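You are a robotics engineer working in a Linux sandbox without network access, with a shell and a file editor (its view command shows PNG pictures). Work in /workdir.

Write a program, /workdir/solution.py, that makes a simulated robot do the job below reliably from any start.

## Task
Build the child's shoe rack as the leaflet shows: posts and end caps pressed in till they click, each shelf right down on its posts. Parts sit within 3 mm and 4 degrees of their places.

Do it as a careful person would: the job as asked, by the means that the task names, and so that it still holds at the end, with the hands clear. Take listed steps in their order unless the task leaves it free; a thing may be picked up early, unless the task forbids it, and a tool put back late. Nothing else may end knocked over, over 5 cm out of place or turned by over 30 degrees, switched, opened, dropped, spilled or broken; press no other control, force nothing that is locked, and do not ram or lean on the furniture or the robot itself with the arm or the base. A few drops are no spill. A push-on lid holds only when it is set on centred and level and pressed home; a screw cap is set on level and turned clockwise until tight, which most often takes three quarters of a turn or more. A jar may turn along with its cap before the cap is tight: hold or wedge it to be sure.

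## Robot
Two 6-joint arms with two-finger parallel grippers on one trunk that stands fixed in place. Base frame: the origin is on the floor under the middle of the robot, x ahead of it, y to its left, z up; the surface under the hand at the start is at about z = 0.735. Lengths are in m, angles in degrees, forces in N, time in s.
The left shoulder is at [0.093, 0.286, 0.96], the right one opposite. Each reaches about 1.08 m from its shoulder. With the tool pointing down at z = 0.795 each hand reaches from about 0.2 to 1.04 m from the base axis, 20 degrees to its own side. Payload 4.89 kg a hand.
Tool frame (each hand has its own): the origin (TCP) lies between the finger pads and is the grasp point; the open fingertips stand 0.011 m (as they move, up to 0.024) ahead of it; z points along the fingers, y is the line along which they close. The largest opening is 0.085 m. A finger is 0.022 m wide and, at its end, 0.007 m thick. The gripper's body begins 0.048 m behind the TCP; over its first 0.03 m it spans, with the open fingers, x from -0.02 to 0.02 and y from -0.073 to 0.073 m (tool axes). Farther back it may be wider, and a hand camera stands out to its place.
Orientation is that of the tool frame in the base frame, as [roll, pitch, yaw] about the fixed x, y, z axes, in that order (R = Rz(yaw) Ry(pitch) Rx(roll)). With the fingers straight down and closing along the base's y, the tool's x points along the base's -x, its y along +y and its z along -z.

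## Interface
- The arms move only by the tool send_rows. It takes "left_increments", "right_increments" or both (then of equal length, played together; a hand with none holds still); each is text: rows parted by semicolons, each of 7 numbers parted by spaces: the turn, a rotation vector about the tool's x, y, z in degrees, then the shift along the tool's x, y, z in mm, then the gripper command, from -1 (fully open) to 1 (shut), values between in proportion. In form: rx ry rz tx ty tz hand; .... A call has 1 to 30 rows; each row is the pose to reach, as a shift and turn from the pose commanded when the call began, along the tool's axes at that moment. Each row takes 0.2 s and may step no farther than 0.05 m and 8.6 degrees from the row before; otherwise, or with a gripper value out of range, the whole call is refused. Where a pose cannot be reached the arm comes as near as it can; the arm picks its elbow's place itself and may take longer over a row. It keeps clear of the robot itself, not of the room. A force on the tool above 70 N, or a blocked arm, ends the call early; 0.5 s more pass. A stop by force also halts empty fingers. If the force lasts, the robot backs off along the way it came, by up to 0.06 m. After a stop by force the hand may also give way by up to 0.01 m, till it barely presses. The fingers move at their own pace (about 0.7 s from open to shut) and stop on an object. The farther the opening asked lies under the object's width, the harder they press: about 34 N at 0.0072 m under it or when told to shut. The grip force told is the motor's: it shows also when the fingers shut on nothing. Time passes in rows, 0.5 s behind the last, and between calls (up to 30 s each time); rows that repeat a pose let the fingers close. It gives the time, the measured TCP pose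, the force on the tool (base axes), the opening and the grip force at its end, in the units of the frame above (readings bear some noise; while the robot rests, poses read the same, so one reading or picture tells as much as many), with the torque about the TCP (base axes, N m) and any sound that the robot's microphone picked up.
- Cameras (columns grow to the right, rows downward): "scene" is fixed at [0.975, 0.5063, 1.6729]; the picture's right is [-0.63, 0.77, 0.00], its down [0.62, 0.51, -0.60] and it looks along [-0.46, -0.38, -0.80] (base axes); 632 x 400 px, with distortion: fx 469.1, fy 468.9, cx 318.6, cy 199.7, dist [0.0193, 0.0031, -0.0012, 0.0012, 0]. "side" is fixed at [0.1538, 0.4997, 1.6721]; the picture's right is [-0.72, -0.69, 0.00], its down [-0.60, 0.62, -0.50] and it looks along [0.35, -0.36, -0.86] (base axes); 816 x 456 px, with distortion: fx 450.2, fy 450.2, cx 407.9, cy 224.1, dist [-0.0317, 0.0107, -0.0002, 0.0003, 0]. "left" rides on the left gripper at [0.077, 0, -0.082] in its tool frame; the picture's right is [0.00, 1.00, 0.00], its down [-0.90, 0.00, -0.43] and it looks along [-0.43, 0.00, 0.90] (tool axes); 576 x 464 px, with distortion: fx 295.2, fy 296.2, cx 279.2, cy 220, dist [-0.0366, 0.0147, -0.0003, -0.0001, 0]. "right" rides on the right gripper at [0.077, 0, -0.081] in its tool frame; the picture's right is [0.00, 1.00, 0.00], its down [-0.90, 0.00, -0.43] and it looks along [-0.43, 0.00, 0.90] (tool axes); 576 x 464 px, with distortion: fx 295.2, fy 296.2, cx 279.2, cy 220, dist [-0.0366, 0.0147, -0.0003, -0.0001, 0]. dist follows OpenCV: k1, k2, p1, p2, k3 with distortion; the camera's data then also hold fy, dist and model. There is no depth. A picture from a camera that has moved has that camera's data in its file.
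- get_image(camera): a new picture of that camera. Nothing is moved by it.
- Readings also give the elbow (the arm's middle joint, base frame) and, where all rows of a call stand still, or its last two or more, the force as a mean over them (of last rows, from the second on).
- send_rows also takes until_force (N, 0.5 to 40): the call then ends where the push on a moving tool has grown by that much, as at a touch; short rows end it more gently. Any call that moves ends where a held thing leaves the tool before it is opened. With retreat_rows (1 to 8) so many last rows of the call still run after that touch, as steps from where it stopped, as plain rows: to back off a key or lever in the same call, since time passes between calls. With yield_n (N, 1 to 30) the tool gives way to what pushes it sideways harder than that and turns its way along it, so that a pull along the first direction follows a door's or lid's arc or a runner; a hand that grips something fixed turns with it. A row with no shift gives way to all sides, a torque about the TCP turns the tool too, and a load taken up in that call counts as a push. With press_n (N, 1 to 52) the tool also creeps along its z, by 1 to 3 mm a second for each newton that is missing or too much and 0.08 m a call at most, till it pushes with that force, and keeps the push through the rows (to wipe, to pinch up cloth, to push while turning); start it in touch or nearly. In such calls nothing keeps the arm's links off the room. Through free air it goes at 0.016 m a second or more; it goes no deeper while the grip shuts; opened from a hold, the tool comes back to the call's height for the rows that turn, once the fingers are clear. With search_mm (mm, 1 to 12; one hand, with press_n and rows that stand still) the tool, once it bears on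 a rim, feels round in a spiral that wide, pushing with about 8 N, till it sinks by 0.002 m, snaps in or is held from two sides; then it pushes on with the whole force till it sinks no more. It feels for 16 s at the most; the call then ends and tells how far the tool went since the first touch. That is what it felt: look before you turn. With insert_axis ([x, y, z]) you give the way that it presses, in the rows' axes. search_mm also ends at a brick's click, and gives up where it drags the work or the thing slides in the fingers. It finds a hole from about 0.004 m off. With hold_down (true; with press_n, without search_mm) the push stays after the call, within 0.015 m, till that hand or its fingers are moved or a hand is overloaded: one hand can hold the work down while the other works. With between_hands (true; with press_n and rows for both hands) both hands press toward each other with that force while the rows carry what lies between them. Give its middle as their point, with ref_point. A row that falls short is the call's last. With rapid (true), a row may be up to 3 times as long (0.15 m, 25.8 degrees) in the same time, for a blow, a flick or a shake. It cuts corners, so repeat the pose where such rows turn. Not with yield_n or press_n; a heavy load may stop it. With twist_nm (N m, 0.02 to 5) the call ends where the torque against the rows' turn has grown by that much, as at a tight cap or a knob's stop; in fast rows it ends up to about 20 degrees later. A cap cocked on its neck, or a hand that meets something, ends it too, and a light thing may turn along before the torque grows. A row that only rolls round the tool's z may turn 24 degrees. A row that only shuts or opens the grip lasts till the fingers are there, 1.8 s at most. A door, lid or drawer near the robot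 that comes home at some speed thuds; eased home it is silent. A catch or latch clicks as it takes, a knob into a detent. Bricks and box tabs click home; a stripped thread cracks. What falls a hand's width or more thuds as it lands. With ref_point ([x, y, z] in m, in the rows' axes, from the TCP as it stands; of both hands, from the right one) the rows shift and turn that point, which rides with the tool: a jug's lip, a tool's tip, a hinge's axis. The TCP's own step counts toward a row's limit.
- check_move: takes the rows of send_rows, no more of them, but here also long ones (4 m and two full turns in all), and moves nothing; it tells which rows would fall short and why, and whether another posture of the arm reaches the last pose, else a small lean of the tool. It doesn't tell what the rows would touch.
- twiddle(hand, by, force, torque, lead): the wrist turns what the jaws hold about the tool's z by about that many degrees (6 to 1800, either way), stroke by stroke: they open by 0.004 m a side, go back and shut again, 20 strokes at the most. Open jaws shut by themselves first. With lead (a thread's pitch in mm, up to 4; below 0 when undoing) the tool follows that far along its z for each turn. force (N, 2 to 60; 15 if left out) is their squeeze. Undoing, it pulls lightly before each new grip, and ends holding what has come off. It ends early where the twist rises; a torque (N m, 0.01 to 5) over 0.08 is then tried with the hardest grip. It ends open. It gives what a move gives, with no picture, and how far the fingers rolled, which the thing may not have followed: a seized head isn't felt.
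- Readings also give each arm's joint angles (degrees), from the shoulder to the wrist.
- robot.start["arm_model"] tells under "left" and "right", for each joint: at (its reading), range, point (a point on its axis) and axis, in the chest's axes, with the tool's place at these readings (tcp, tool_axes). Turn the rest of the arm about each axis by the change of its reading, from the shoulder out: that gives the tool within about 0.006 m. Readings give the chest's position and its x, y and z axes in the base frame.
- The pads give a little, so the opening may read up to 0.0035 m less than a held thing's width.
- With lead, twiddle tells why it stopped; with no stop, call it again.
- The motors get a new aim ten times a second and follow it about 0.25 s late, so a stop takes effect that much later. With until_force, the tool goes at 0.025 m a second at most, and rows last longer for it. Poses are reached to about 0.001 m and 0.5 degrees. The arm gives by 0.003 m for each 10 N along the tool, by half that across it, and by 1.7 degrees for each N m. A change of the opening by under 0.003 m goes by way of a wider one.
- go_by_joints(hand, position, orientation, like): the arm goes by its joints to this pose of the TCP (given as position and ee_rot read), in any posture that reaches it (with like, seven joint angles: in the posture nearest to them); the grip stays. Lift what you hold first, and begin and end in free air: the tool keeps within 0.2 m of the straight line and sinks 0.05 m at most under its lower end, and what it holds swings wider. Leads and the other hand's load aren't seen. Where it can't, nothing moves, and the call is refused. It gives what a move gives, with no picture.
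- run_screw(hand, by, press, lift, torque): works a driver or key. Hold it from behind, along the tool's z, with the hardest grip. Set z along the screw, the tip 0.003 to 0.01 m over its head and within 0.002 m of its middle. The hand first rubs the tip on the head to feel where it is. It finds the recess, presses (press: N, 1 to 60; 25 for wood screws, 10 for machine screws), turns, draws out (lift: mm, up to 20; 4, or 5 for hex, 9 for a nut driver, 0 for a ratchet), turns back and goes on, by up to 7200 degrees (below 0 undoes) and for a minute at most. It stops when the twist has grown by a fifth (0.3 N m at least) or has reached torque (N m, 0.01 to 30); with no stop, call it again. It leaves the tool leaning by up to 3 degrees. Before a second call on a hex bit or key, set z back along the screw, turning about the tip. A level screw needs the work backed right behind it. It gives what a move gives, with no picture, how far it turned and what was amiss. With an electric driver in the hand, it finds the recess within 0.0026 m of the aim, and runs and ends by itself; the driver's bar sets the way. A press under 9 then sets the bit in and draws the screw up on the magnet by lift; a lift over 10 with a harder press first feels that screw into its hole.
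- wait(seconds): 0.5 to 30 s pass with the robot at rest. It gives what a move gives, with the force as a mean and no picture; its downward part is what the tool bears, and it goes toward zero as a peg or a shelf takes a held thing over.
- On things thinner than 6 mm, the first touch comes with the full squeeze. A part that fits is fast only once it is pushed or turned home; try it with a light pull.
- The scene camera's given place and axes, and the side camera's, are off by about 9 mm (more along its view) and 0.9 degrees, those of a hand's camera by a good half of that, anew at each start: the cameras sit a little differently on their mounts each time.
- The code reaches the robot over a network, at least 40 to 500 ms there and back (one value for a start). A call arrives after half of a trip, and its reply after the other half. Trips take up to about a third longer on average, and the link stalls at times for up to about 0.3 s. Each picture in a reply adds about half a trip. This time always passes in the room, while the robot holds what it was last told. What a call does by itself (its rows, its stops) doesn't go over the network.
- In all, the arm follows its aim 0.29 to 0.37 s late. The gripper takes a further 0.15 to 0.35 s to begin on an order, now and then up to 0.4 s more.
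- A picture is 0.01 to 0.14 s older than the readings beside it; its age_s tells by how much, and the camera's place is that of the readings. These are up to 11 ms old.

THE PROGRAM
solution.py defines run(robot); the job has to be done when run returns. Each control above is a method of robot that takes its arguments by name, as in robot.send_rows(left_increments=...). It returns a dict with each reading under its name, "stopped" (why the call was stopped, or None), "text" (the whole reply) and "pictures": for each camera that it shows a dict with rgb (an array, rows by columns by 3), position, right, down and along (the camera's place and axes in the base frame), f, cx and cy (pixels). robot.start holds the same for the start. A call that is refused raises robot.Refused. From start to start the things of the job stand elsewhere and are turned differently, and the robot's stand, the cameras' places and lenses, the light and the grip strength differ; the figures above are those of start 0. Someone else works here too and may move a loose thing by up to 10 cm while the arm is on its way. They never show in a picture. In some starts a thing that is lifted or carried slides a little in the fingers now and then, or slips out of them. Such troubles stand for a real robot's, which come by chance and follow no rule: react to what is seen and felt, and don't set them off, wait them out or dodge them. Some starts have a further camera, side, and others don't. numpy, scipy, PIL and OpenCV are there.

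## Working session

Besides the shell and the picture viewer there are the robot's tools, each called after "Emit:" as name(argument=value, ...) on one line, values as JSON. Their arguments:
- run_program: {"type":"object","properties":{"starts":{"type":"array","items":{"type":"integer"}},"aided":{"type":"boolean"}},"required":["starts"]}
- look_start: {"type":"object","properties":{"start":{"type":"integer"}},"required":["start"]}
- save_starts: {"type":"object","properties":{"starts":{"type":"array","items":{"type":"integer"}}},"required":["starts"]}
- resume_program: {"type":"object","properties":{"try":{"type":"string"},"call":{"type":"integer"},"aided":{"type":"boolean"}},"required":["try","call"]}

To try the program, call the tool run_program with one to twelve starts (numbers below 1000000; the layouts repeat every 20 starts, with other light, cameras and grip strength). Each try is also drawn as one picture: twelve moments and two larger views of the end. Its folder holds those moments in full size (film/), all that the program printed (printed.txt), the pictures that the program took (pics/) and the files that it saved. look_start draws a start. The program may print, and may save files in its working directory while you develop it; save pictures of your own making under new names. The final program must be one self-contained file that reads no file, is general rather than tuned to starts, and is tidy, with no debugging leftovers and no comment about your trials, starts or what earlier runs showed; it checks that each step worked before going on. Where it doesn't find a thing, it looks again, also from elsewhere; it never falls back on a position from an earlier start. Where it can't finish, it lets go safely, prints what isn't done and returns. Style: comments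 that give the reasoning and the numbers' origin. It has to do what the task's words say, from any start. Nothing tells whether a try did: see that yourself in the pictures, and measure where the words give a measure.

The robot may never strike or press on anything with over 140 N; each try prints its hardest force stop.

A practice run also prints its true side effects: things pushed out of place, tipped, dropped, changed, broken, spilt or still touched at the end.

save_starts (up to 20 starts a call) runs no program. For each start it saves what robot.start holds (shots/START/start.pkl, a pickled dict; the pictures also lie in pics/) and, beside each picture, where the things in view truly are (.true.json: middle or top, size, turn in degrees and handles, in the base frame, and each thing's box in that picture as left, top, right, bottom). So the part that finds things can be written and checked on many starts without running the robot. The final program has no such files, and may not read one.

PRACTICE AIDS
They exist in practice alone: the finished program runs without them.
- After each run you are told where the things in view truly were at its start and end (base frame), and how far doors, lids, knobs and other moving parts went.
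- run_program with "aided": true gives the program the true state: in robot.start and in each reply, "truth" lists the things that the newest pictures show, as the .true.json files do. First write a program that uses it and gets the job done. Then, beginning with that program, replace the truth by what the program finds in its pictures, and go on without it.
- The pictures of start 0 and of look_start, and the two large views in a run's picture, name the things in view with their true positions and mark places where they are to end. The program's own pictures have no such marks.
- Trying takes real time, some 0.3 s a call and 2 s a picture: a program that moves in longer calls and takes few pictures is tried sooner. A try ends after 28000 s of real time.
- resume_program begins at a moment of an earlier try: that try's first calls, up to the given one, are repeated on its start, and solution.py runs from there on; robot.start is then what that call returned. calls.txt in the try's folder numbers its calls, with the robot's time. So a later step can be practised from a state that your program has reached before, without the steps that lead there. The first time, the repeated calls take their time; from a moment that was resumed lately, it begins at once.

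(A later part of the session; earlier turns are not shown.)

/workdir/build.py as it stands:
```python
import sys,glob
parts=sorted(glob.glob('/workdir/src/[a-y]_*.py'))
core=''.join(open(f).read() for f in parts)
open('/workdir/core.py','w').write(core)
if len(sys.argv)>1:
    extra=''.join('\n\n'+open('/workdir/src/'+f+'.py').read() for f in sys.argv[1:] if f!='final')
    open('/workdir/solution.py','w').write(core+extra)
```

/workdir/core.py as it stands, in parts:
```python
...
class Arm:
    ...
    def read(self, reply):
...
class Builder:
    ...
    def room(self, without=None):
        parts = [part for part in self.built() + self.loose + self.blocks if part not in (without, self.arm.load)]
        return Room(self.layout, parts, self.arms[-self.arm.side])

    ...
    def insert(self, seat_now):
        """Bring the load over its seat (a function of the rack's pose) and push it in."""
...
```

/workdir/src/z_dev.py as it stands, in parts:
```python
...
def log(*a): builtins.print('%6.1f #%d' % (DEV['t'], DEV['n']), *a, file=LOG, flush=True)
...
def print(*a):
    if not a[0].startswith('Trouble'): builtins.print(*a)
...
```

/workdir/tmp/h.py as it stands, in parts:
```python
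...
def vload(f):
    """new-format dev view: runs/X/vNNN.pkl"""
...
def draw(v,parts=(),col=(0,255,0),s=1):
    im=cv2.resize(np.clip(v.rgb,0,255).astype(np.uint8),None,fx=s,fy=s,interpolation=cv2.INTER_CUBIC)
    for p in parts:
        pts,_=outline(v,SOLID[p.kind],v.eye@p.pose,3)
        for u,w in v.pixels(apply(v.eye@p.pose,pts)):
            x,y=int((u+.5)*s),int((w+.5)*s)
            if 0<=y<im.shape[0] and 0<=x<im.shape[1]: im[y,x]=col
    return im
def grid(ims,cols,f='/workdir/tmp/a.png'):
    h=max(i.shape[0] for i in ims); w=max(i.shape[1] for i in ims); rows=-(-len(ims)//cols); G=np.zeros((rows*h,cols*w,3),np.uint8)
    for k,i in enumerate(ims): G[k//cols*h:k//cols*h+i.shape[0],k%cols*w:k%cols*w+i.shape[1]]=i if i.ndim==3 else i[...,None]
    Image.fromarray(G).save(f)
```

Emit:
run_program(starts=[0,9], aided=true)

```text
start 0: the program ran to its end; ended at 431 s after 297 calls; force stops 0; side effects: none; picture: runs/018_start0/film.png
truly, at the start (base frame, m): blue rack shelf middle [0.602, 0.092, 0.761], turned -90.0 degrees; yellow rack shelf middle [0.497, 0.395, 0.761], turned -90.0 degrees; red rack shelf middle [0.497, -0.211, 0.761], turned -90.0 degrees; steel post middle [0.675, 0.455, 0.817], turned -90.0 degrees; steel post middle [0.675, 0.403, 0.817], turned -90.0 degrees; steel post middle [0.675, 0.351, 0.817], turned -90.0 degrees; steel post middle [0.675, 0.299, 0.817], turned -90.0 degrees; steel post middle [0.675, -0.115, 0.817], turned -90.0 degrees; steel post middle [0.675, -0.167, 0.817], turned -90.0 degrees; steel post middle [0.675, -0.219, 0.817], turned -90.0 degrees; steel post middle [0.675, -0.271, 0.817], turned -90.0 degrees; end cap middle [0.447, 0.216, 0.758], turned -47.0 degrees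; end cap middle [0.427, 0.122, 0.758], turned -90.0 degrees; end cap middle [0.427, 0.062, 0.758], turned -90.0 degrees; end cap middle [0.427, 0.002, 0.758], turned -90.0 degrees; post block middle [0.675, -0.193, 0.754], turned -90.0 degrees
truly, at the end (base frame, m): blue rack shelf middle [0.602, 0.092, 0.761], turned -90.0 degrees; yellow rack shelf middle [0.602, 0.092, 0.905], turned -90.0 degrees; red rack shelf middle [0.603, 0.092, 1.049], turned -90.0 degrees; steel post middle [0.507, 0.213, 0.977], turned -90.0 degrees; steel post middle [0.699, 0.212, 0.977], turned -90.0 degrees; steel post middle [0.506, 0.213, 0.833], turned -90.0 degrees; steel post middle [0.698, 0.212, 0.833], turned -90.0 degrees; steel post middle [0.697, -0.03, 0.833], turned -90.0 degrees; steel post middle [0.505, -0.029, 0.833], turned -90.0 degrees; steel post middle [0.697, -0.03, 0.977], turned -90.0 degrees; steel post middle [0.505, -0.029, 0.977], turned -90.0 degrees; end cap middle [0.7, 0.212, 1.067], turned -47.0 degrees; end cap middle [0.508, 0.213, 1.067], turned -90.0 degrees; end cap middle [0.506, -0.029, 1.067], turned -90.0 degrees; end cap middle [0.698, -0.03, 1.067], turned -90.0 degrees
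The shoe rack is built.

start 9: the program ran to its end; ended at 447 s after 331 calls; force stops 0; side effects: none; picture: runs/018_start9/film.png
truly, at the start (base frame, m): blue rack shelf middle [0.502, -0.008, 0.761], turned -90.0 degrees; yellow rack shelf middle [0.397, 0.295, 0.761], turned -90.0 degrees; red rack shelf middle [0.397, -0.311, 0.761], turned -90.0 degrees; steel post middle [0.575, 0.355, 0.817], turned -90.0 degrees; steel post middle [0.575, 0.303, 0.817], turned -90.0 degrees; steel post middle [0.575, 0.251, 0.817], turned -90.0 degrees; steel post middle [0.575, 0.199, 0.817], turned -90.0 degrees; steel post middle [0.575, -0.215, 0.817], turned -90.0 degrees; steel post middle [0.575, -0.267, 0.817], turned -90.0 degrees; steel post middle [0.575, -0.319, 0.817], turned -90.0 degrees; steel post middle [0.575, -0.371, 0.817], turned -90.0 degrees; end cap middle [0.338, 0.125, 0.758], turned 11.0 degrees; end cap middle [0.338, 0.012, 0.758], turned 64.0 degrees; end cap middle [0.327, -0.038, 0.758], turned -90.0 degrees; end cap middle [0.359, -0.14, 0.758], turned 178.0 degrees; rack leaflet middle [0.785, -0.032, 0.868], turned -103.0 degrees
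truly, at the end (base frame, m): blue rack shelf middle [0.5, -0.009, 0.761], turned -90.0 degrees; yellow rack shelf middle [0.501, -0.009, 0.905], turned -90.0 degrees; red rack shelf middle [0.501, -0.009, 1.049], turned -90.0 degrees; steel post middle [0.404, 0.111, 0.977], turned -90.0 degrees; steel post middle [0.596, 0.113, 0.977], turned -90.0 degrees; steel post middle [0.403, 0.112, 0.833], turned -90.0 degrees; steel post middle [0.595, 0.113, 0.833], turned -90.0 degrees; steel post middle [0.597, -0.129, 0.833], turned -96.0 degrees; steel post middle [0.405, -0.13, 0.833], turned -90.0 degrees; steel post middle [0.598, -0.129, 0.977], turned -100.0 degrees; steel post middle [0.406, -0.131, 0.977], turned -90.0 degrees; end cap middle [0.596, 0.113, 1.067], turned 10.0 degrees; end cap middle [0.404, 0.111, 1.067], turned 64.0 degrees; end cap middle [0.406, -0.13, 1.067], turned -90.0 degrees; end cap middle [0.598, -0.129, 1.067], turned 172.0 degrees
The shoe rack is built.
238:the cap has left the fingers
```

```bash
cd /workdir && cp solution.py tmp/sol_018.py; ls runs/018_start9 | grep -v "^[vs][0-9]"; grep -n "" runs/018_start9/log.txt | sed -n '/#23[0-9]/,/#29/p' | cut -d: -f2- | cut -c1-150 | head -60; grep -h "push\|PRESS" runs/018_start*/log.txt | cut -c14-60 | tr -s ' ' | tr '\n' ';'
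```

```text
calls.txt
film
film.png
log.txt
pics
printed.txt
solution.py
 298.1 #231 == fit_peg level 2 8
 298.1 #231   grasp right (array([  0., -25.,   0.]), 25, array([-8.5,  0. , 38.6])) cpu 0.1
 301.9 #233   locate p75 0.93 cap [ 359.9 -140.1  758.2] yaw 0.0 tilt 0.0 vs truth [ 0.9 -0.1  0.2] tilt 0
 303.2 #234   settle 1 miss 0.8
 303.2 #235   locate p76 0.98 cap [ 359.8 -139.9  758.3] yaw 0.0 tilt 0.0 vs truth [0.8 0.1 0.3] tilt 0
 308.1 #238 !! read: the cap has left the fingers (pic 76, share 0.98)
 312.5 #241 == search level 2 8
 335.5 #258   rack p84 0.88 d [ 0.3  0.4 -0.1] red [ 500.8   -8.8 1049.7] yaw 0.3 tilt 0.0 vs truth [0.8 0.2 0.7] tilt 0
 335.5 #258   found p84 cpu 5 missing 0 0 
      cap [337.8 123.9 758. ] yaw 0.0 tilt 0.0 vs truth [-0.2 -1.1  0. ] tilt 0 
      cap [ 358.2 -140.4  758. ] yaw 0.0 tilt 0.0 vs truth [-0.8 -1.4  0. ] tilt 0 
      cap [337.6  10.7 758. ] yaw 0.0 tilt 0.0 vs truth [-0.4 -1.3  0. ] tilt 0 
      cap [326.5 -37.5 758. ] yaw 0.0 tilt 0.0 vs truth [-0.5  0.5  0. ] tilt 0
 335.5 #258 == fit_peg level 2 8
 335.5 #258   grasp left (array([  0., -15.,   0.]), 15, array([-5.2,  0. , 39.8])) cpu 0.1
 343.5 #260   locate p85 0.92 cap [338.4 124.6 758.5] yaw 0.0 tilt 0.0 vs truth [ 0.4 -0.4  0.5] tilt 0
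 345.6 #262   settle 2 miss 0.6
 345.6 #263   locate p86 0.98 cap [338.4 124.6 758.8] yaw 0.0 tilt 0.0 vs truth [ 0.4 -0.4  0.8] tilt 0
 350.8 #267   held p87 0.87 d [ 0.5 -0.9  0.4] cap [338.1 122.5 807.2] yaw -0.1 tilt 0.1 vs truth [ 0.1 -0.5  0.2] tilt 1 
 357.7 #269   held p88 0.68 d [ 0.7  0.1 -0.8] cap [ 615.7  115.  1112.3] yaw -0.1 tilt 0.1 vs truth [-0.3 -1.   0.3] tilt 1 
 357.7 #269   rack p88 0.89 d [-1.  -0.2  0.3] red [ 499.8   -9.  1050. ] yaw 0.2 tilt 0.0 vs truth [-0.2 -0.   1. ] tilt 0
 360.4 #271   settle 2 miss 0.4
 360.4 #272   held p89 0.86 d [ 0.2  0.1 -0.2] cap [ 595.5  113.5 1086.2] yaw -0.0 tilt 0.5 vs truth [-1.5 -0.5  0.2] tilt 1 
 363.2 #273     l [ 590.   113.2 1091.8] [-1.6, -1.3, 1.3] 0.0276 10 stopped in row snap
 363.2 #273   push short 0.4 snap 
 365.7 #275 == fit_peg level 2 9
 365.7 #275   grasp left (array([  0., -15.,   0.]), 15, array([-5.2,  0. , 39.8])) cpu 0.1
 369.6 #277   locate p90 0.90 cap [338.3  11.8 758.4] yaw 0.0 tilt 0.0 vs truth [ 0.3 -0.2  0.4] tilt 0
 370.9 #278   settle 1 miss 0.7
 370.9 #279   locate p91 0.98 cap [338.2  11.8 758.6] yaw 0.0 tilt 0.0 vs truth [ 0.2 -0.2  0.6] tilt 0
 376.2 #283   held p92 0.91 d [ 0.4 -0.6 -0.3] cap [338.7  12.  809.1] yaw -0.0 tilt 0.2 vs truth [-0.3 -0.   0.1] tilt 0 
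 382.3 #285   held p93 0.69 d [ 0.2  0.  -0.1] cap [ 422.3  109.7 1110.5] yaw 0.0 tilt 0.2 vs truth [-0.7 -0.3  0.5] tilt 0 
 382.3 #285   rack p93 0.88 d [ 0.2  0.2 -0. ] red [ 500.    -8.8 1050. ] yaw 0.2 tilt 0.0 vs truth [-0.   0.2  1. ] tilt 0
 385.7 #288   settle 3 miss 0.4
 385.7 #289   held p94 0.81 d [ 0.5  0.  -0.4] cap [ 403.5  111.5 1087.4] yaw -0.0 tilt 0.3 vs truth [-1.5 -0.5  0.4] tilt 1 
 388.3 #290     l [ 399.2  111.6 1091.6] [-0.5, 0.3, -0.8] 0.0276 10 stopped in row snap
push short -0.9 snap ;push short -0.8 snap ;push short -0.4 snap ; push short -0.9 snap ; push short -0.3 ; push short 0.5 snap ; push short 0.2 snap ; push short -0.6 snap ; push short -0.4 snap ; push short -0.0 ; push short 0.4 snap ; push short 1.3 snap ; push short -0.1 snap ; push short -0.6 snap ;push short -0.9 snap ;push short -0.4 snap ;push short -1.6 snap ; push short -0.8 snap ; push short -0.6 ; push short -1.6 snap ; push short -0.5 snap ; push short -1.6 snap ; push short -0.4 snap ; push short -0.7 ; push short 0.4 snap ; push short 0.4 snap ; push short -0.2 snap ; push short 1.2 snap ;
```

View /workdir/runs/018_start9/film.png

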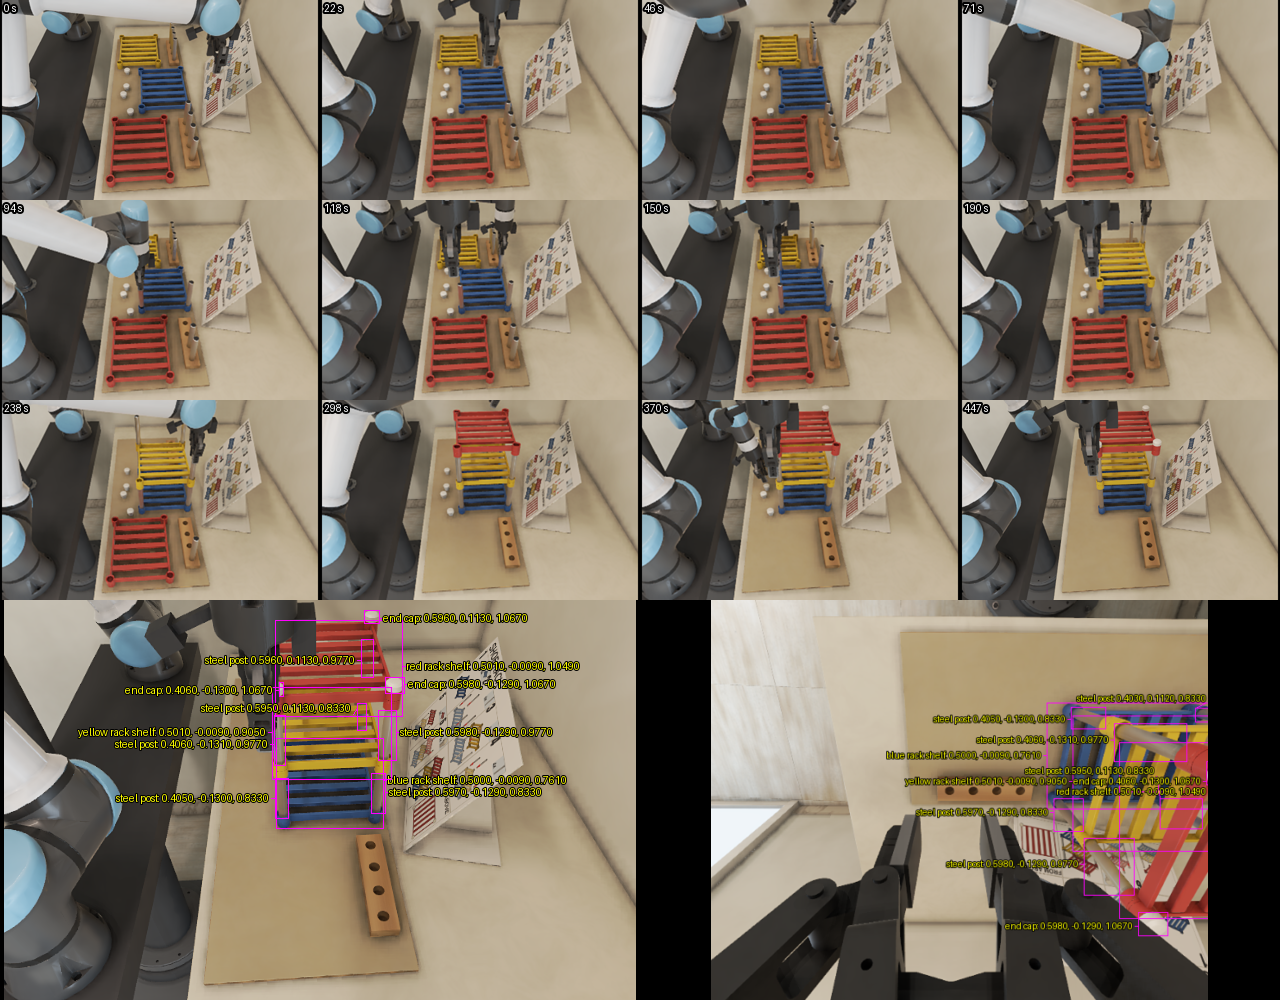

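```bash
cd /workdir
sed -i 's/^CHANCE = dict([^)]*)/CHANCE = dict(post=.0, cap=.0, shelf=1)/' src/z_slip.py; python3 build.py z_dev z_slip
cat > tmp/lg.sh <<'E'
#!/bin/bash
# short digest of a log
grep -E "FORCED|!!|found|study|put down|PRESS|MISS|== stand|^      |Error|end cpu|grasp.*False" "$@" | cut -c1-135
E
chmod +x tmp/lg.sh
```

```text
(no output)
```

Emit:
run_program(starts=[1,4,10,12,13,14], aided=true)

```text
start 1: the program ran to its end; ended at 915 s after 505 calls; force stops 0; side effects: none; picture: runs/019_start1/film.png
truly, at the start (base frame, m): blue rack shelf middle [0.502, 0.042, 0.761], turned -90.0 degrees; yellow rack shelf middle [0.397, 0.345, 0.761], turned -90.0 degrees; red rack shelf middle [0.397, -0.261, 0.761], turned -90.0 degrees; steel post middle [0.575, 0.405, 0.817], turned -90.0 degrees; steel post middle [0.575, 0.353, 0.817], turned -90.0 degrees; steel post middle [0.575, 0.301, 0.817], turned -90.0 degrees; steel post middle [0.575, 0.249, 0.817], turned -90.0 degrees; steel post middle [0.575, -0.165, 0.817], turned -90.0 degrees; steel post middle [0.575, -0.217, 0.817], turned -90.0 degrees; steel post middle [0.575, -0.269, 0.817], turned -90.0 degrees; steel post middle [0.575, -0.321, 0.817], turned -90.0 degrees; end cap middle [0.327, 0.132, 0.758], turned -90.0 degrees; end cap middle [0.327, 0.072, 0.758], turned -90.0 degrees; end cap middle [0.337, 0.017, 0.758], turned -108.0 degrees; end cap middle [0.311, -0.089, 0.758], turned 42.0 degrees; post block middle [0.575, 0.327, 0.754], turned -90.0 degrees
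truly, at the end (base frame, m): blue rack shelf middle [0.499, 0.044, 0.761], turned -91.0 degrees; yellow rack shelf middle [0.498, 0.043, 0.905], turned -91.0 degrees; red rack shelf middle [0.498, 0.043, 1.049], turned -91.0 degrees; steel post middle [0.404, 0.165, 0.977], turned -90.0 degrees; steel post middle [0.596, 0.163, 0.977], turned -90.0 degrees; steel post middle [0.404, 0.166, 0.833], turned -91.0 degrees; steel post middle [0.596, 0.163, 0.833], turned -90.0 degrees; steel post middle [0.593, -0.079, 0.833], turned -91.0 degrees; steel post middle [0.401, -0.076, 0.833], turned -90.0 degrees; steel post middle [0.593, -0.079, 0.977], turned -90.0 degrees; steel post middle [0.401, -0.077, 0.977], turned -90.0 degrees; end cap middle [0.596, 0.163, 1.067], turned -90.0 degrees; end cap middle [0.404, 0.165, 1.067], turned -90.0 degrees; end cap middle [0.401, -0.077, 1.067], turned -108.0 degrees; end cap middle [0.593, -0.079, 1.067], turned 42.0 degrees
The shoe rack is built.
130:F-yellow; 280:F-red; 330:the red has left the fingers; 378:the red has left the fingers

start 4: the program ran to its end; ended at 545 s after 345 calls; force stops 0; side effects: none; picture: runs/019_start4/film.png
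truly, at the start (base frame, m): blue rack shelf middle [0.594, 0.053, 0.761], turned 87.0 degrees; yellow rack shelf middle [0.497, 0.345, 0.761], turned -90.0 degrees; red rack shelf middle [0.497, -0.261, 0.761], turned -90.0 degrees; steel post middle [0.675, 0.405, 0.817], turned -90.0 degrees; steel post middle [0.675, 0.353, 0.817], turned -90.0 degrees; steel post middle [0.675, 0.301, 0.817], turned -90.0 degrees; steel post middle [0.675, 0.249, 0.817], turned -90.0 degrees; steel post middle [0.675, -0.165, 0.817], turned -90.0 degrees; steel post middle [0.675, -0.217, 0.817], turned -90.0 degrees; steel post middle [0.675, -0.269, 0.817], turned -90.0 degrees; steel post middle [0.675, -0.321, 0.817], turned -90.0 degrees; end cap middle [0.416, 0.164, 0.758], turned 168.0 degrees; end cap middle [0.427, 0.072, 0.758], turned -90.0 degrees; end cap middle [0.427, 0.012, 0.758], turned -90.0 degrees; end cap middle [0.427, -0.048, 0.758], turned -90.0 degrees; beige work board middle [0.547, 0.042, 0.739], turned -90.0 degrees
truly, at the end (base frame, m): blue rack shelf middle [0.592, 0.051, 0.761], turned 88.0 degrees; yellow rack shelf middle [0.547, 0.165, 0.781], turned -79.0 degrees; red rack shelf middle [0.497, -0.261, 0.761], turned -90.0 degrees; steel post middle [0.675, 0.406, 0.817], turned -90.0 degrees; steel post middle [0.675, 0.354, 0.817], turned -90.0 degrees; steel post middle [0.501, 0.176, 0.833], turned -90.0 degrees; steel post middle [0.693, 0.168, 0.833], turned -91.0 degrees; steel post middle [0.682, -0.074, 0.833], turned -90.0 degrees; steel post middle [0.49, -0.065, 0.833], turned -90.0 degrees; steel post middle [0.675, -0.268, 0.817], turned -90.0 degrees; steel post middle [0.675, -0.32, 0.817], turned -90.0 degrees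; end cap middle [0.416, 0.164, 0.758], turned 168.0 degrees; end cap middle [0.427, 0.072, 0.758], turned -90.0 degrees; end cap middle [0.427, 0.012, 0.758], turned -90.0 degrees; end cap middle [0.427, -0.048, 0.758], turned -90.0 degrees
Not done: 2 shelves and 8 posts and caps are not fitted.
161:F-yellow; 187:there is no room to grasp the yellow; 229:there is no room to grasp the yellow; 253:there is no room to grasp the yellow; 295:there is no room to grasp the yellow; 319:there is no room to grasp the yellow; 343:there is no room to grasp the yellow

start 10: the program ran to its end; ended at 872 s after 506 calls; force stops 0; side effects: none; picture: runs/019_start10/film.png
truly, at the start (base frame, m): blue rack shelf middle [0.452, -0.004, 0.761], turned -90.0 degrees; yellow rack shelf middle [0.346, 0.299, 0.761], turned -90.0 degrees; red rack shelf middle [0.347, -0.307, 0.761], turned -90.0 degrees; steel post middle [0.524, 0.36, 0.817], turned -90.0 degrees; steel post middle [0.524, 0.308, 0.817], turned -90.0 degrees; steel post middle [0.524, 0.256, 0.817], turned -90.0 degrees; steel post middle [0.524, 0.204, 0.817], turned -90.0 degrees; steel post middle [0.525, -0.21, 0.817], turned -90.0 degrees; steel post middle [0.525, -0.262, 0.817], turned -90.0 degrees; steel post middle [0.525, -0.314, 0.817], turned -90.0 degrees; steel post middle [0.525, -0.366, 0.817], turned -90.0 degrees; end cap middle [0.253, 0.116, 0.758], turned -169.0 degrees; end cap middle [0.255, 0.032, 0.758], turned 33.0 degrees; end cap middle [0.277, -0.034, 0.758], turned -90.0 degrees; end cap middle [0.253, -0.13, 0.758], turned -77.0 degrees; post block middle [0.525, -0.288, 0.754], turned -90.0 degrees
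truly, at the end (base frame, m): blue rack shelf middle [0.451, -0.004, 0.761], turned -90.0 degrees; yellow rack shelf middle [0.451, -0.005, 0.905], turned -90.0 degrees; red rack shelf middle [0.347, -0.305, 0.761], turned -90.0 degrees; steel post middle [0.354, 0.115, 0.977], turned -90.0 degrees; steel post middle [0.546, 0.117, 0.977], turned -90.0 degrees; steel post middle [0.354, 0.116, 0.833], turned -90.0 degrees; steel post middle [0.546, 0.117, 0.833], turned -89.0 degrees; steel post middle [0.548, -0.125, 0.833], turned -89.0 degrees; steel post middle [0.356, -0.126, 0.833], turned -89.0 degrees; steel post middle [0.547, -0.125, 0.977], turned -90.0 degrees; steel post middle [0.355, -0.127, 0.977], turned -90.0 degrees; end cap middle [0.253, 0.116, 0.758], turned -169.0 degrees; end cap middle [0.255, 0.032, 0.758], turned 33.0 degrees; end cap middle [0.277, -0.034, 0.758], turned -90.0 degrees; end cap middle [0.253, -0.13, 0.758], turned -77.0 degrees; post block middle [0.525, -0.286, 0.754], turned -90.0 degrees
Not done: 1 shelves and 4 posts and caps are not fitted.
68:the post lies badly in the fingers; 157:F-yellow; 281:the red has left the fingers; 315:the red lies badly in the fingers; 352:the red lies badly in the fingers; 389:the red lies badly in the fingers; 426:the red lies badly in the fingers; 463:the red lies badly in the fingers; 500:the red lies badly in the fingers

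start 12: the program ran to its end; ended at 486 s after 274 calls; force stops 0; side effects: none; picture: runs/019_start12/film.png
truly, at the start (base frame, m): blue rack shelf middle [0.552, -0.008, 0.761], turned -90.0 degrees; yellow rack shelf middle [0.447, 0.295, 0.761], turned -90.0 degrees; red rack shelf middle [0.447, -0.311, 0.761], turned -90.0 degrees; steel post middle [0.625, 0.355, 0.817], turned -90.0 degrees; steel post middle [0.625, 0.303, 0.817], turned -90.0 degrees; steel post middle [0.625, 0.251, 0.817], turned -90.0 degrees; steel post middle [0.625, 0.199, 0.817], turned -90.0 degrees; steel post middle [0.625, -0.215, 0.817], turned -90.0 degrees; steel post middle [0.625, -0.267, 0.817], turned -90.0 degrees; steel post middle [0.625, -0.319, 0.817], turned -90.0 degrees; steel post middle [0.625, -0.371, 0.817], turned -90.0 degrees; end cap middle [0.383, 0.126, 0.758], turned 146.0 degrees; end cap middle [0.377, 0.022, 0.758], turned -90.0 degrees; end cap middle [0.377, -0.038, 0.758], turned -90.0 degrees; end cap middle [0.377, -0.098, 0.758], turned -90.0 degrees; post block middle [0.625, -0.293, 0.754], turned -90.0 degrees
truly, at the end (base frame, m): blue rack shelf middle [0.551, -0.012, 0.761], turned -90.0 degrees; yellow rack shelf middle [0.551, -0.012, 0.905], turned -90.0 degrees; red rack shelf middle [0.447, -0.311, 0.761], turned -90.0 degrees; steel post middle [0.455, 0.11, 0.977], turned -90.0 degrees; steel post middle [0.647, 0.109, 0.977], turned -90.0 degrees; steel post middle [0.455, 0.109, 0.833], turned -90.0 degrees; steel post middle [0.647, 0.108, 0.833], turned -90.0 degrees; steel post middle [0.646, -0.134, 0.833], turned -90.0 degrees; steel post middle [0.454, -0.133, 0.833], turned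 -90.0 degrees; steel post middle [0.646, -0.133, 0.977], turned -90.0 degrees; steel post middle [0.454, -0.132, 0.977], turned -90.0 degrees; end cap middle [0.382, 0.123, 0.758], turned 145.0 degrees; end cap middle [0.377, 0.022, 0.758], turned -90.0 degrees; end cap middle [0.377, -0.038, 0.758], turned -90.0 degrees; end cap middle [0.377, -0.098, 0.758], turned -90.0 degrees
Not done: 1 shelves and 4 posts and caps are not fitted.
128:F-yellow; 260:there is no place to look from; 262:there is no place to look from; 264:there is no place to look from; 266:there is no place to look from; 268:there is no place to look from; 270:there is no place to look from; 272:there is no place to look from

start 13: the program ran to its end; ended at 370 s after 264 calls; force stops 0; side effects: none; picture: runs/019_start13/film.png
truly, at the start (base frame, m): blue rack shelf middle [0.552, -0.008, 0.761], turned -90.0 degrees; yellow rack shelf middle [0.447, 0.295, 0.761], turned -90.0 degrees; red rack shelf middle [0.447, -0.311, 0.761], turned -90.0 degrees; steel post middle [0.625, 0.355, 0.817], turned -90.0 degrees; steel post middle [0.625, 0.303, 0.817], turned -90.0 degrees; steel post middle [0.625, 0.251, 0.817], turned -90.0 degrees; steel post middle [0.625, 0.199, 0.817], turned -90.0 degrees; steel post middle [0.625, -0.215, 0.817], turned -90.0 degrees; steel post middle [0.625, -0.267, 0.817], turned -90.0 degrees; steel post middle [0.625, -0.319, 0.817], turned -90.0 degrees; steel post middle [0.625, -0.371, 0.817], turned -90.0 degrees; end cap middle [0.377, 0.082, 0.758], turned -90.0 degrees; end cap middle [0.377, 0.022, 0.758], turned -90.0 degrees; end cap middle [0.377, -0.038, 0.758], turned -90.0 degrees; end cap middle [0.368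, -0.139, 0.758], turned 93.0 degrees; post block middle [0.625, 0.277, 0.754], turned -90.0 degrees
truly, at the end (base frame, m): blue rack shelf middle [0.55, -0.01, 0.761], turned -91.0 degrees; yellow rack shelf middle [0.549, -0.01, 0.905], turned -91.0 degrees; red rack shelf middle [0.447, -0.311, 0.761], turned -90.0 degrees; steel post middle [0.455, 0.112, 0.977], turned -90.0 degrees; steel post middle [0.647, 0.11, 0.977], turned -90.0 degrees; steel post middle [0.455, 0.113, 0.833], turned -90.0 degrees; steel post middle [0.647, 0.11, 0.833], turned -90.0 degrees; steel post middle [0.644, -0.132, 0.833], turned -91.0 degrees; steel post middle [0.452, -0.129, 0.833], turned -90.0 degrees; steel post middle [0.644, -0.132, 0.977], turned -90.0 degrees; steel post middle [0.452, -0.13, 0.977], turned -90.0 degrees; end cap middle [0.377, 0.082, 0.758], turned -90.0 degrees; end cap middle [0.377, 0.022, 0.758], turned -90.0 degrees; end cap middle [0.377, -0.038, 0.758], turned -90.0 degrees; end cap middle [0.368, -0.139, 0.758], turned 93.0 degrees
Not done: 1 shelves and 4 posts and caps are not fitted.
134:F-yellow; 250:there is no place to look from; 252:there is no place to look from; 254:there is no place to look from; 256:there is no place to look from; 258:there is no place to look from; 260:there is no place to look from; 262:there is no place to look from

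start 14: the program ran to its end; ended at 708 s after 383 calls; force stops 0; side effects: none; picture: runs/019_start14/film.png
truly, at the start (base frame, m): blue rack shelf middle [0.607, 0.047, 0.761], turned -89.0 degrees; yellow rack shelf middle [0.497, 0.348, 0.761], turned -89.0 degrees; red rack shelf middle [0.506, -0.257, 0.761], turned -89.0 degrees; steel post middle [0.674, 0.411, 0.817], turned -89.0 degrees; steel post middle [0.675, 0.359, 0.817], turned -89.0 degrees; steel post middle [0.676, 0.307, 0.817], turned -89.0 degrees; steel post middle [0.677, 0.255, 0.817], turned -89.0 degrees; steel post middle [0.683, -0.159, 0.817], turned -89.0 degrees; steel post middle [0.684, -0.211, 0.817], turned -89.0 degrees; steel post middle [0.684, -0.263, 0.817], turned -89.0 degrees; steel post middle [0.685, -0.315, 0.817], turned -89.0 degrees; end cap middle [0.412, 0.154, 0.758], turned 1.0 degrees; end cap middle [0.431, 0.074, 0.758], turned -89.0 degrees; end cap middle [0.432, 0.014, 0.758], turned -89.0 degrees; end cap middle [0.45, -0.082, 0.758], turned -146.0 degrees; post block middle [0.675, 0.333, 0.754], turned -89.0 degrees
truly, at the end (base frame, m): blue rack shelf middle [0.604, 0.046, 0.761], turned -88.0 degrees; yellow rack shelf middle [0.503, 0.184, 0.777], turned -95.0 degrees; red rack shelf middle [0.506, -0.257, 0.761], turned -89.0 degrees; steel post middle [0.674, 0.411, 0.817], turned -89.0 degrees; steel post middle [0.675, 0.359, 0.817], turned -89.0 degrees; steel post middle [0.505, 0.164, 0.833], turned -89.0 degrees; steel post middle [0.697, 0.169, 0.833], turned -88.0 degrees; steel post middle [0.704, -0.073, 0.833], turned -88.0 degrees; steel post middle [0.512, -0.078, 0.833], turned -88.0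 degrees; steel post middle [0.684, -0.263, 0.817], turned -89.0 degrees; steel post middle [0.685, -0.315, 0.817], turned -89.0 degrees; end cap middle [0.412, 0.154, 0.758], turned 1.0 degrees; end cap middle [0.431, 0.074, 0.758], turned -89.0 degrees; end cap middle [0.432, 0.014, 0.758], turned -89.0 degrees; end cap middle [0.45, -0.082, 0.758], turned -146.0 degrees
Not done: 2 shelves and 8 posts and caps are not fitted.
129:F-yellow; 171:there is no room to grasp the yellow; 213:there is no room to grasp the yellow; 255:there is no room to grasp the yellow; 297:there is no room to grasp the yellow; 339:there is no room to grasp the yellow; 381:there is no room to grasp the yellow
```

```bash
cd /workdir; for k in 1 4 10 12 14; do echo "-- $k"; grep -E "FORCED|!!|      (yellow|red)|PRESS|MISS" runs/019_start$k/log.txt | cut -c1-125 | head -7; done; grep -n "badly" runs/019_start10/log.txt | head -3; python3 - <<'E'
import sys; sys.path.insert(0,'tmp')
from h import *
import re
ims=[]
L=open('runs/019_start10/log.txt').read()
for p in re.findall(r'badly.*pic (\d+)',L)[:2]:
    v=vload('runs/019_start10/v%03d.pkl'%int(p)); ims.append(draw(v)); print([(t['centre'],t['tilt']) for t in v.truth if 'red' in t['name']],v.tool[:3,3])
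for k in (4,14):
    L=open('runs/019_start%d/log.txt'%k).read(); p=int(re.findall(r'no room.*pic (\d+)',L)[0]); ims.append(draw(vload('runs/019_start%d/v%03d.pkl'%(k,p))))
grid(ims,2)
E
```

```text
-- 1
 211.1 #130 FORCED yellow [-87.9 186.5 201.7]
      yellow [412.6 222.1 775.9] yaw 179.1 tilt 6.3 vs truth [-0.4  0.1 -0.1] tilt 6 
      red [ 396.9 -261.6  760.7] yaw 0.0 tilt 0.1 vs truth [-0.1 -0.6 -0.3] tilt 0 
 486.0 #280 FORCED red [-104.2 -298.9  337.4]
      red [ 398.1 -259.3  761.2] yaw -0.1 tilt 0.2 vs truth [ 0.1 -1.3  0.2] tilt 0 
 580.9 #330 !! read: the red has left the fingers (pic 114, share 0.89)
      red [ 396.6 -261.6  760.9] yaw -0.1 tilt 0.1 vs truth [-0.4 -0.6 -0.1] tilt 0 
-- 4
 217.1 #161 FORCED yellow [-33.4 121.9 208.3]
      yellow [546.6 165.  781.4] yaw 11.2 tilt 5.4 vs truth [-0.4  0.   0.4] tilt 5 
      red [ 496.7 -260.3  762.1] yaw -0.1 tilt 0.8 vs truth [-0.3  0.7  1.1] tilt 0 
 266.6 #187 !! pick: there is no room to grasp the yellow (pic 63, share 0.87)
      yellow [546.7 164.9 782.1] yaw 11.3 tilt 5.7 vs truth [-0.3 -0.1  1.1] tilt 5 
      red [ 496.8 -260.6  761.4] yaw -0.0 tilt 0.5 vs truth [-0.2  0.4  0.4] tilt 0 
 347.8 #229 !! pick: there is no room to grasp the yellow (pic 81, share 0.84)
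-- 10
 104.2 #68 !! inspect: the post lies badly in the fingers (pic 26, share 0.38)
      yellow [346.1 299.9 761.4] yaw 0.1 tilt 0.2 vs truth [0.1 0.9 0.4] tilt 0 
      red [ 347.5 -305.6  763.2] yaw -0.0 tilt 0.7 vs truth [0.5 1.4 2.2] tilt 0 
 256.0 #157 FORCED yellow [-106.9  301.4  168.4]
      yellow [344.7 300.4 761.4] yaw -0.0 tilt 0.2 vs truth [0.7 0.4 0.4] tilt 0 
      red [ 347.5 -306.   762.9] yaw 0.0 tilt 0.6 vs truth [0.5 1.  1.9] tilt 0 
 464.5 #281 !! read: the red has left the fingers (pic 95, share 0.89)
-- 12
 208.1 #128 FORCED yellow [-89.7 258.9 199.4]
      yellow [447.4 248.7 771.8] yaw -0.0 tilt 4.3 vs truth [-0.6 -0.3  0.8] tilt 4 
      red [ 446.8 -311.7  762.1] yaw 0.0 tilt 0.3 vs truth [-0.2 -0.7  1.1] tilt 0 
 456.7 #260 !! fit_shelf: there is no place to look from (pic 88, share 0.80)
 464.7 #262 !! search: there is no place to look from (pic 88, share 0.80)
 468.2 #264 !! search: there is no place to look from (pic 88, share 0.80)
 471.8 #266 !! search: there is no place to look from (pic 88, share 0.80)
-- 14
 192.3 #129 FORCED yellow [-53.9 157.  203.8]
      yellow [503.  184.4 778.8] yaw -4.6 tilt 6.5 vs truth [-0.   0.4  1.8] tilt 6 
      red [ 506.7 -256.9  762.9] yaw 1.0 tilt 0.6 vs truth [0.7 0.1 1.9] tilt 0 
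 280.0 #171 !! pick: there is no room to grasp the yellow (pic 61, share 0.86)
      yellow [502.9 184.7 778.6] yaw -4.7 tilt 6.5 vs truth [-0.1  0.7  1.6] tilt 6 
      red [ 506.6 -256.8  762.8] yaw 0.9 tilt 0.5 vs truth [0.6 0.2 1.8] tilt 0 
 364.8 #213 !! pick: there is no room to grasp the yellow (pic 79, share 0.85)
23: 104.2 #68 !! inspect: the post lies badly in the fingers (pic 26, share 0.38)
179: 523.3 #315 !! inspect: the red lies badly in the fingers (pic 108, share 0.38)
197: 588.2 #352 !! inspect: the red lies badly in the fingers (pic 121, share 0.37)
[([0.347, -0.307, 0.761], 0)] [ 0.53 -0.26  0.92]
[([0.345, -0.304, 0.811], 0)] [ 0.35 -0.3   0.82]
```

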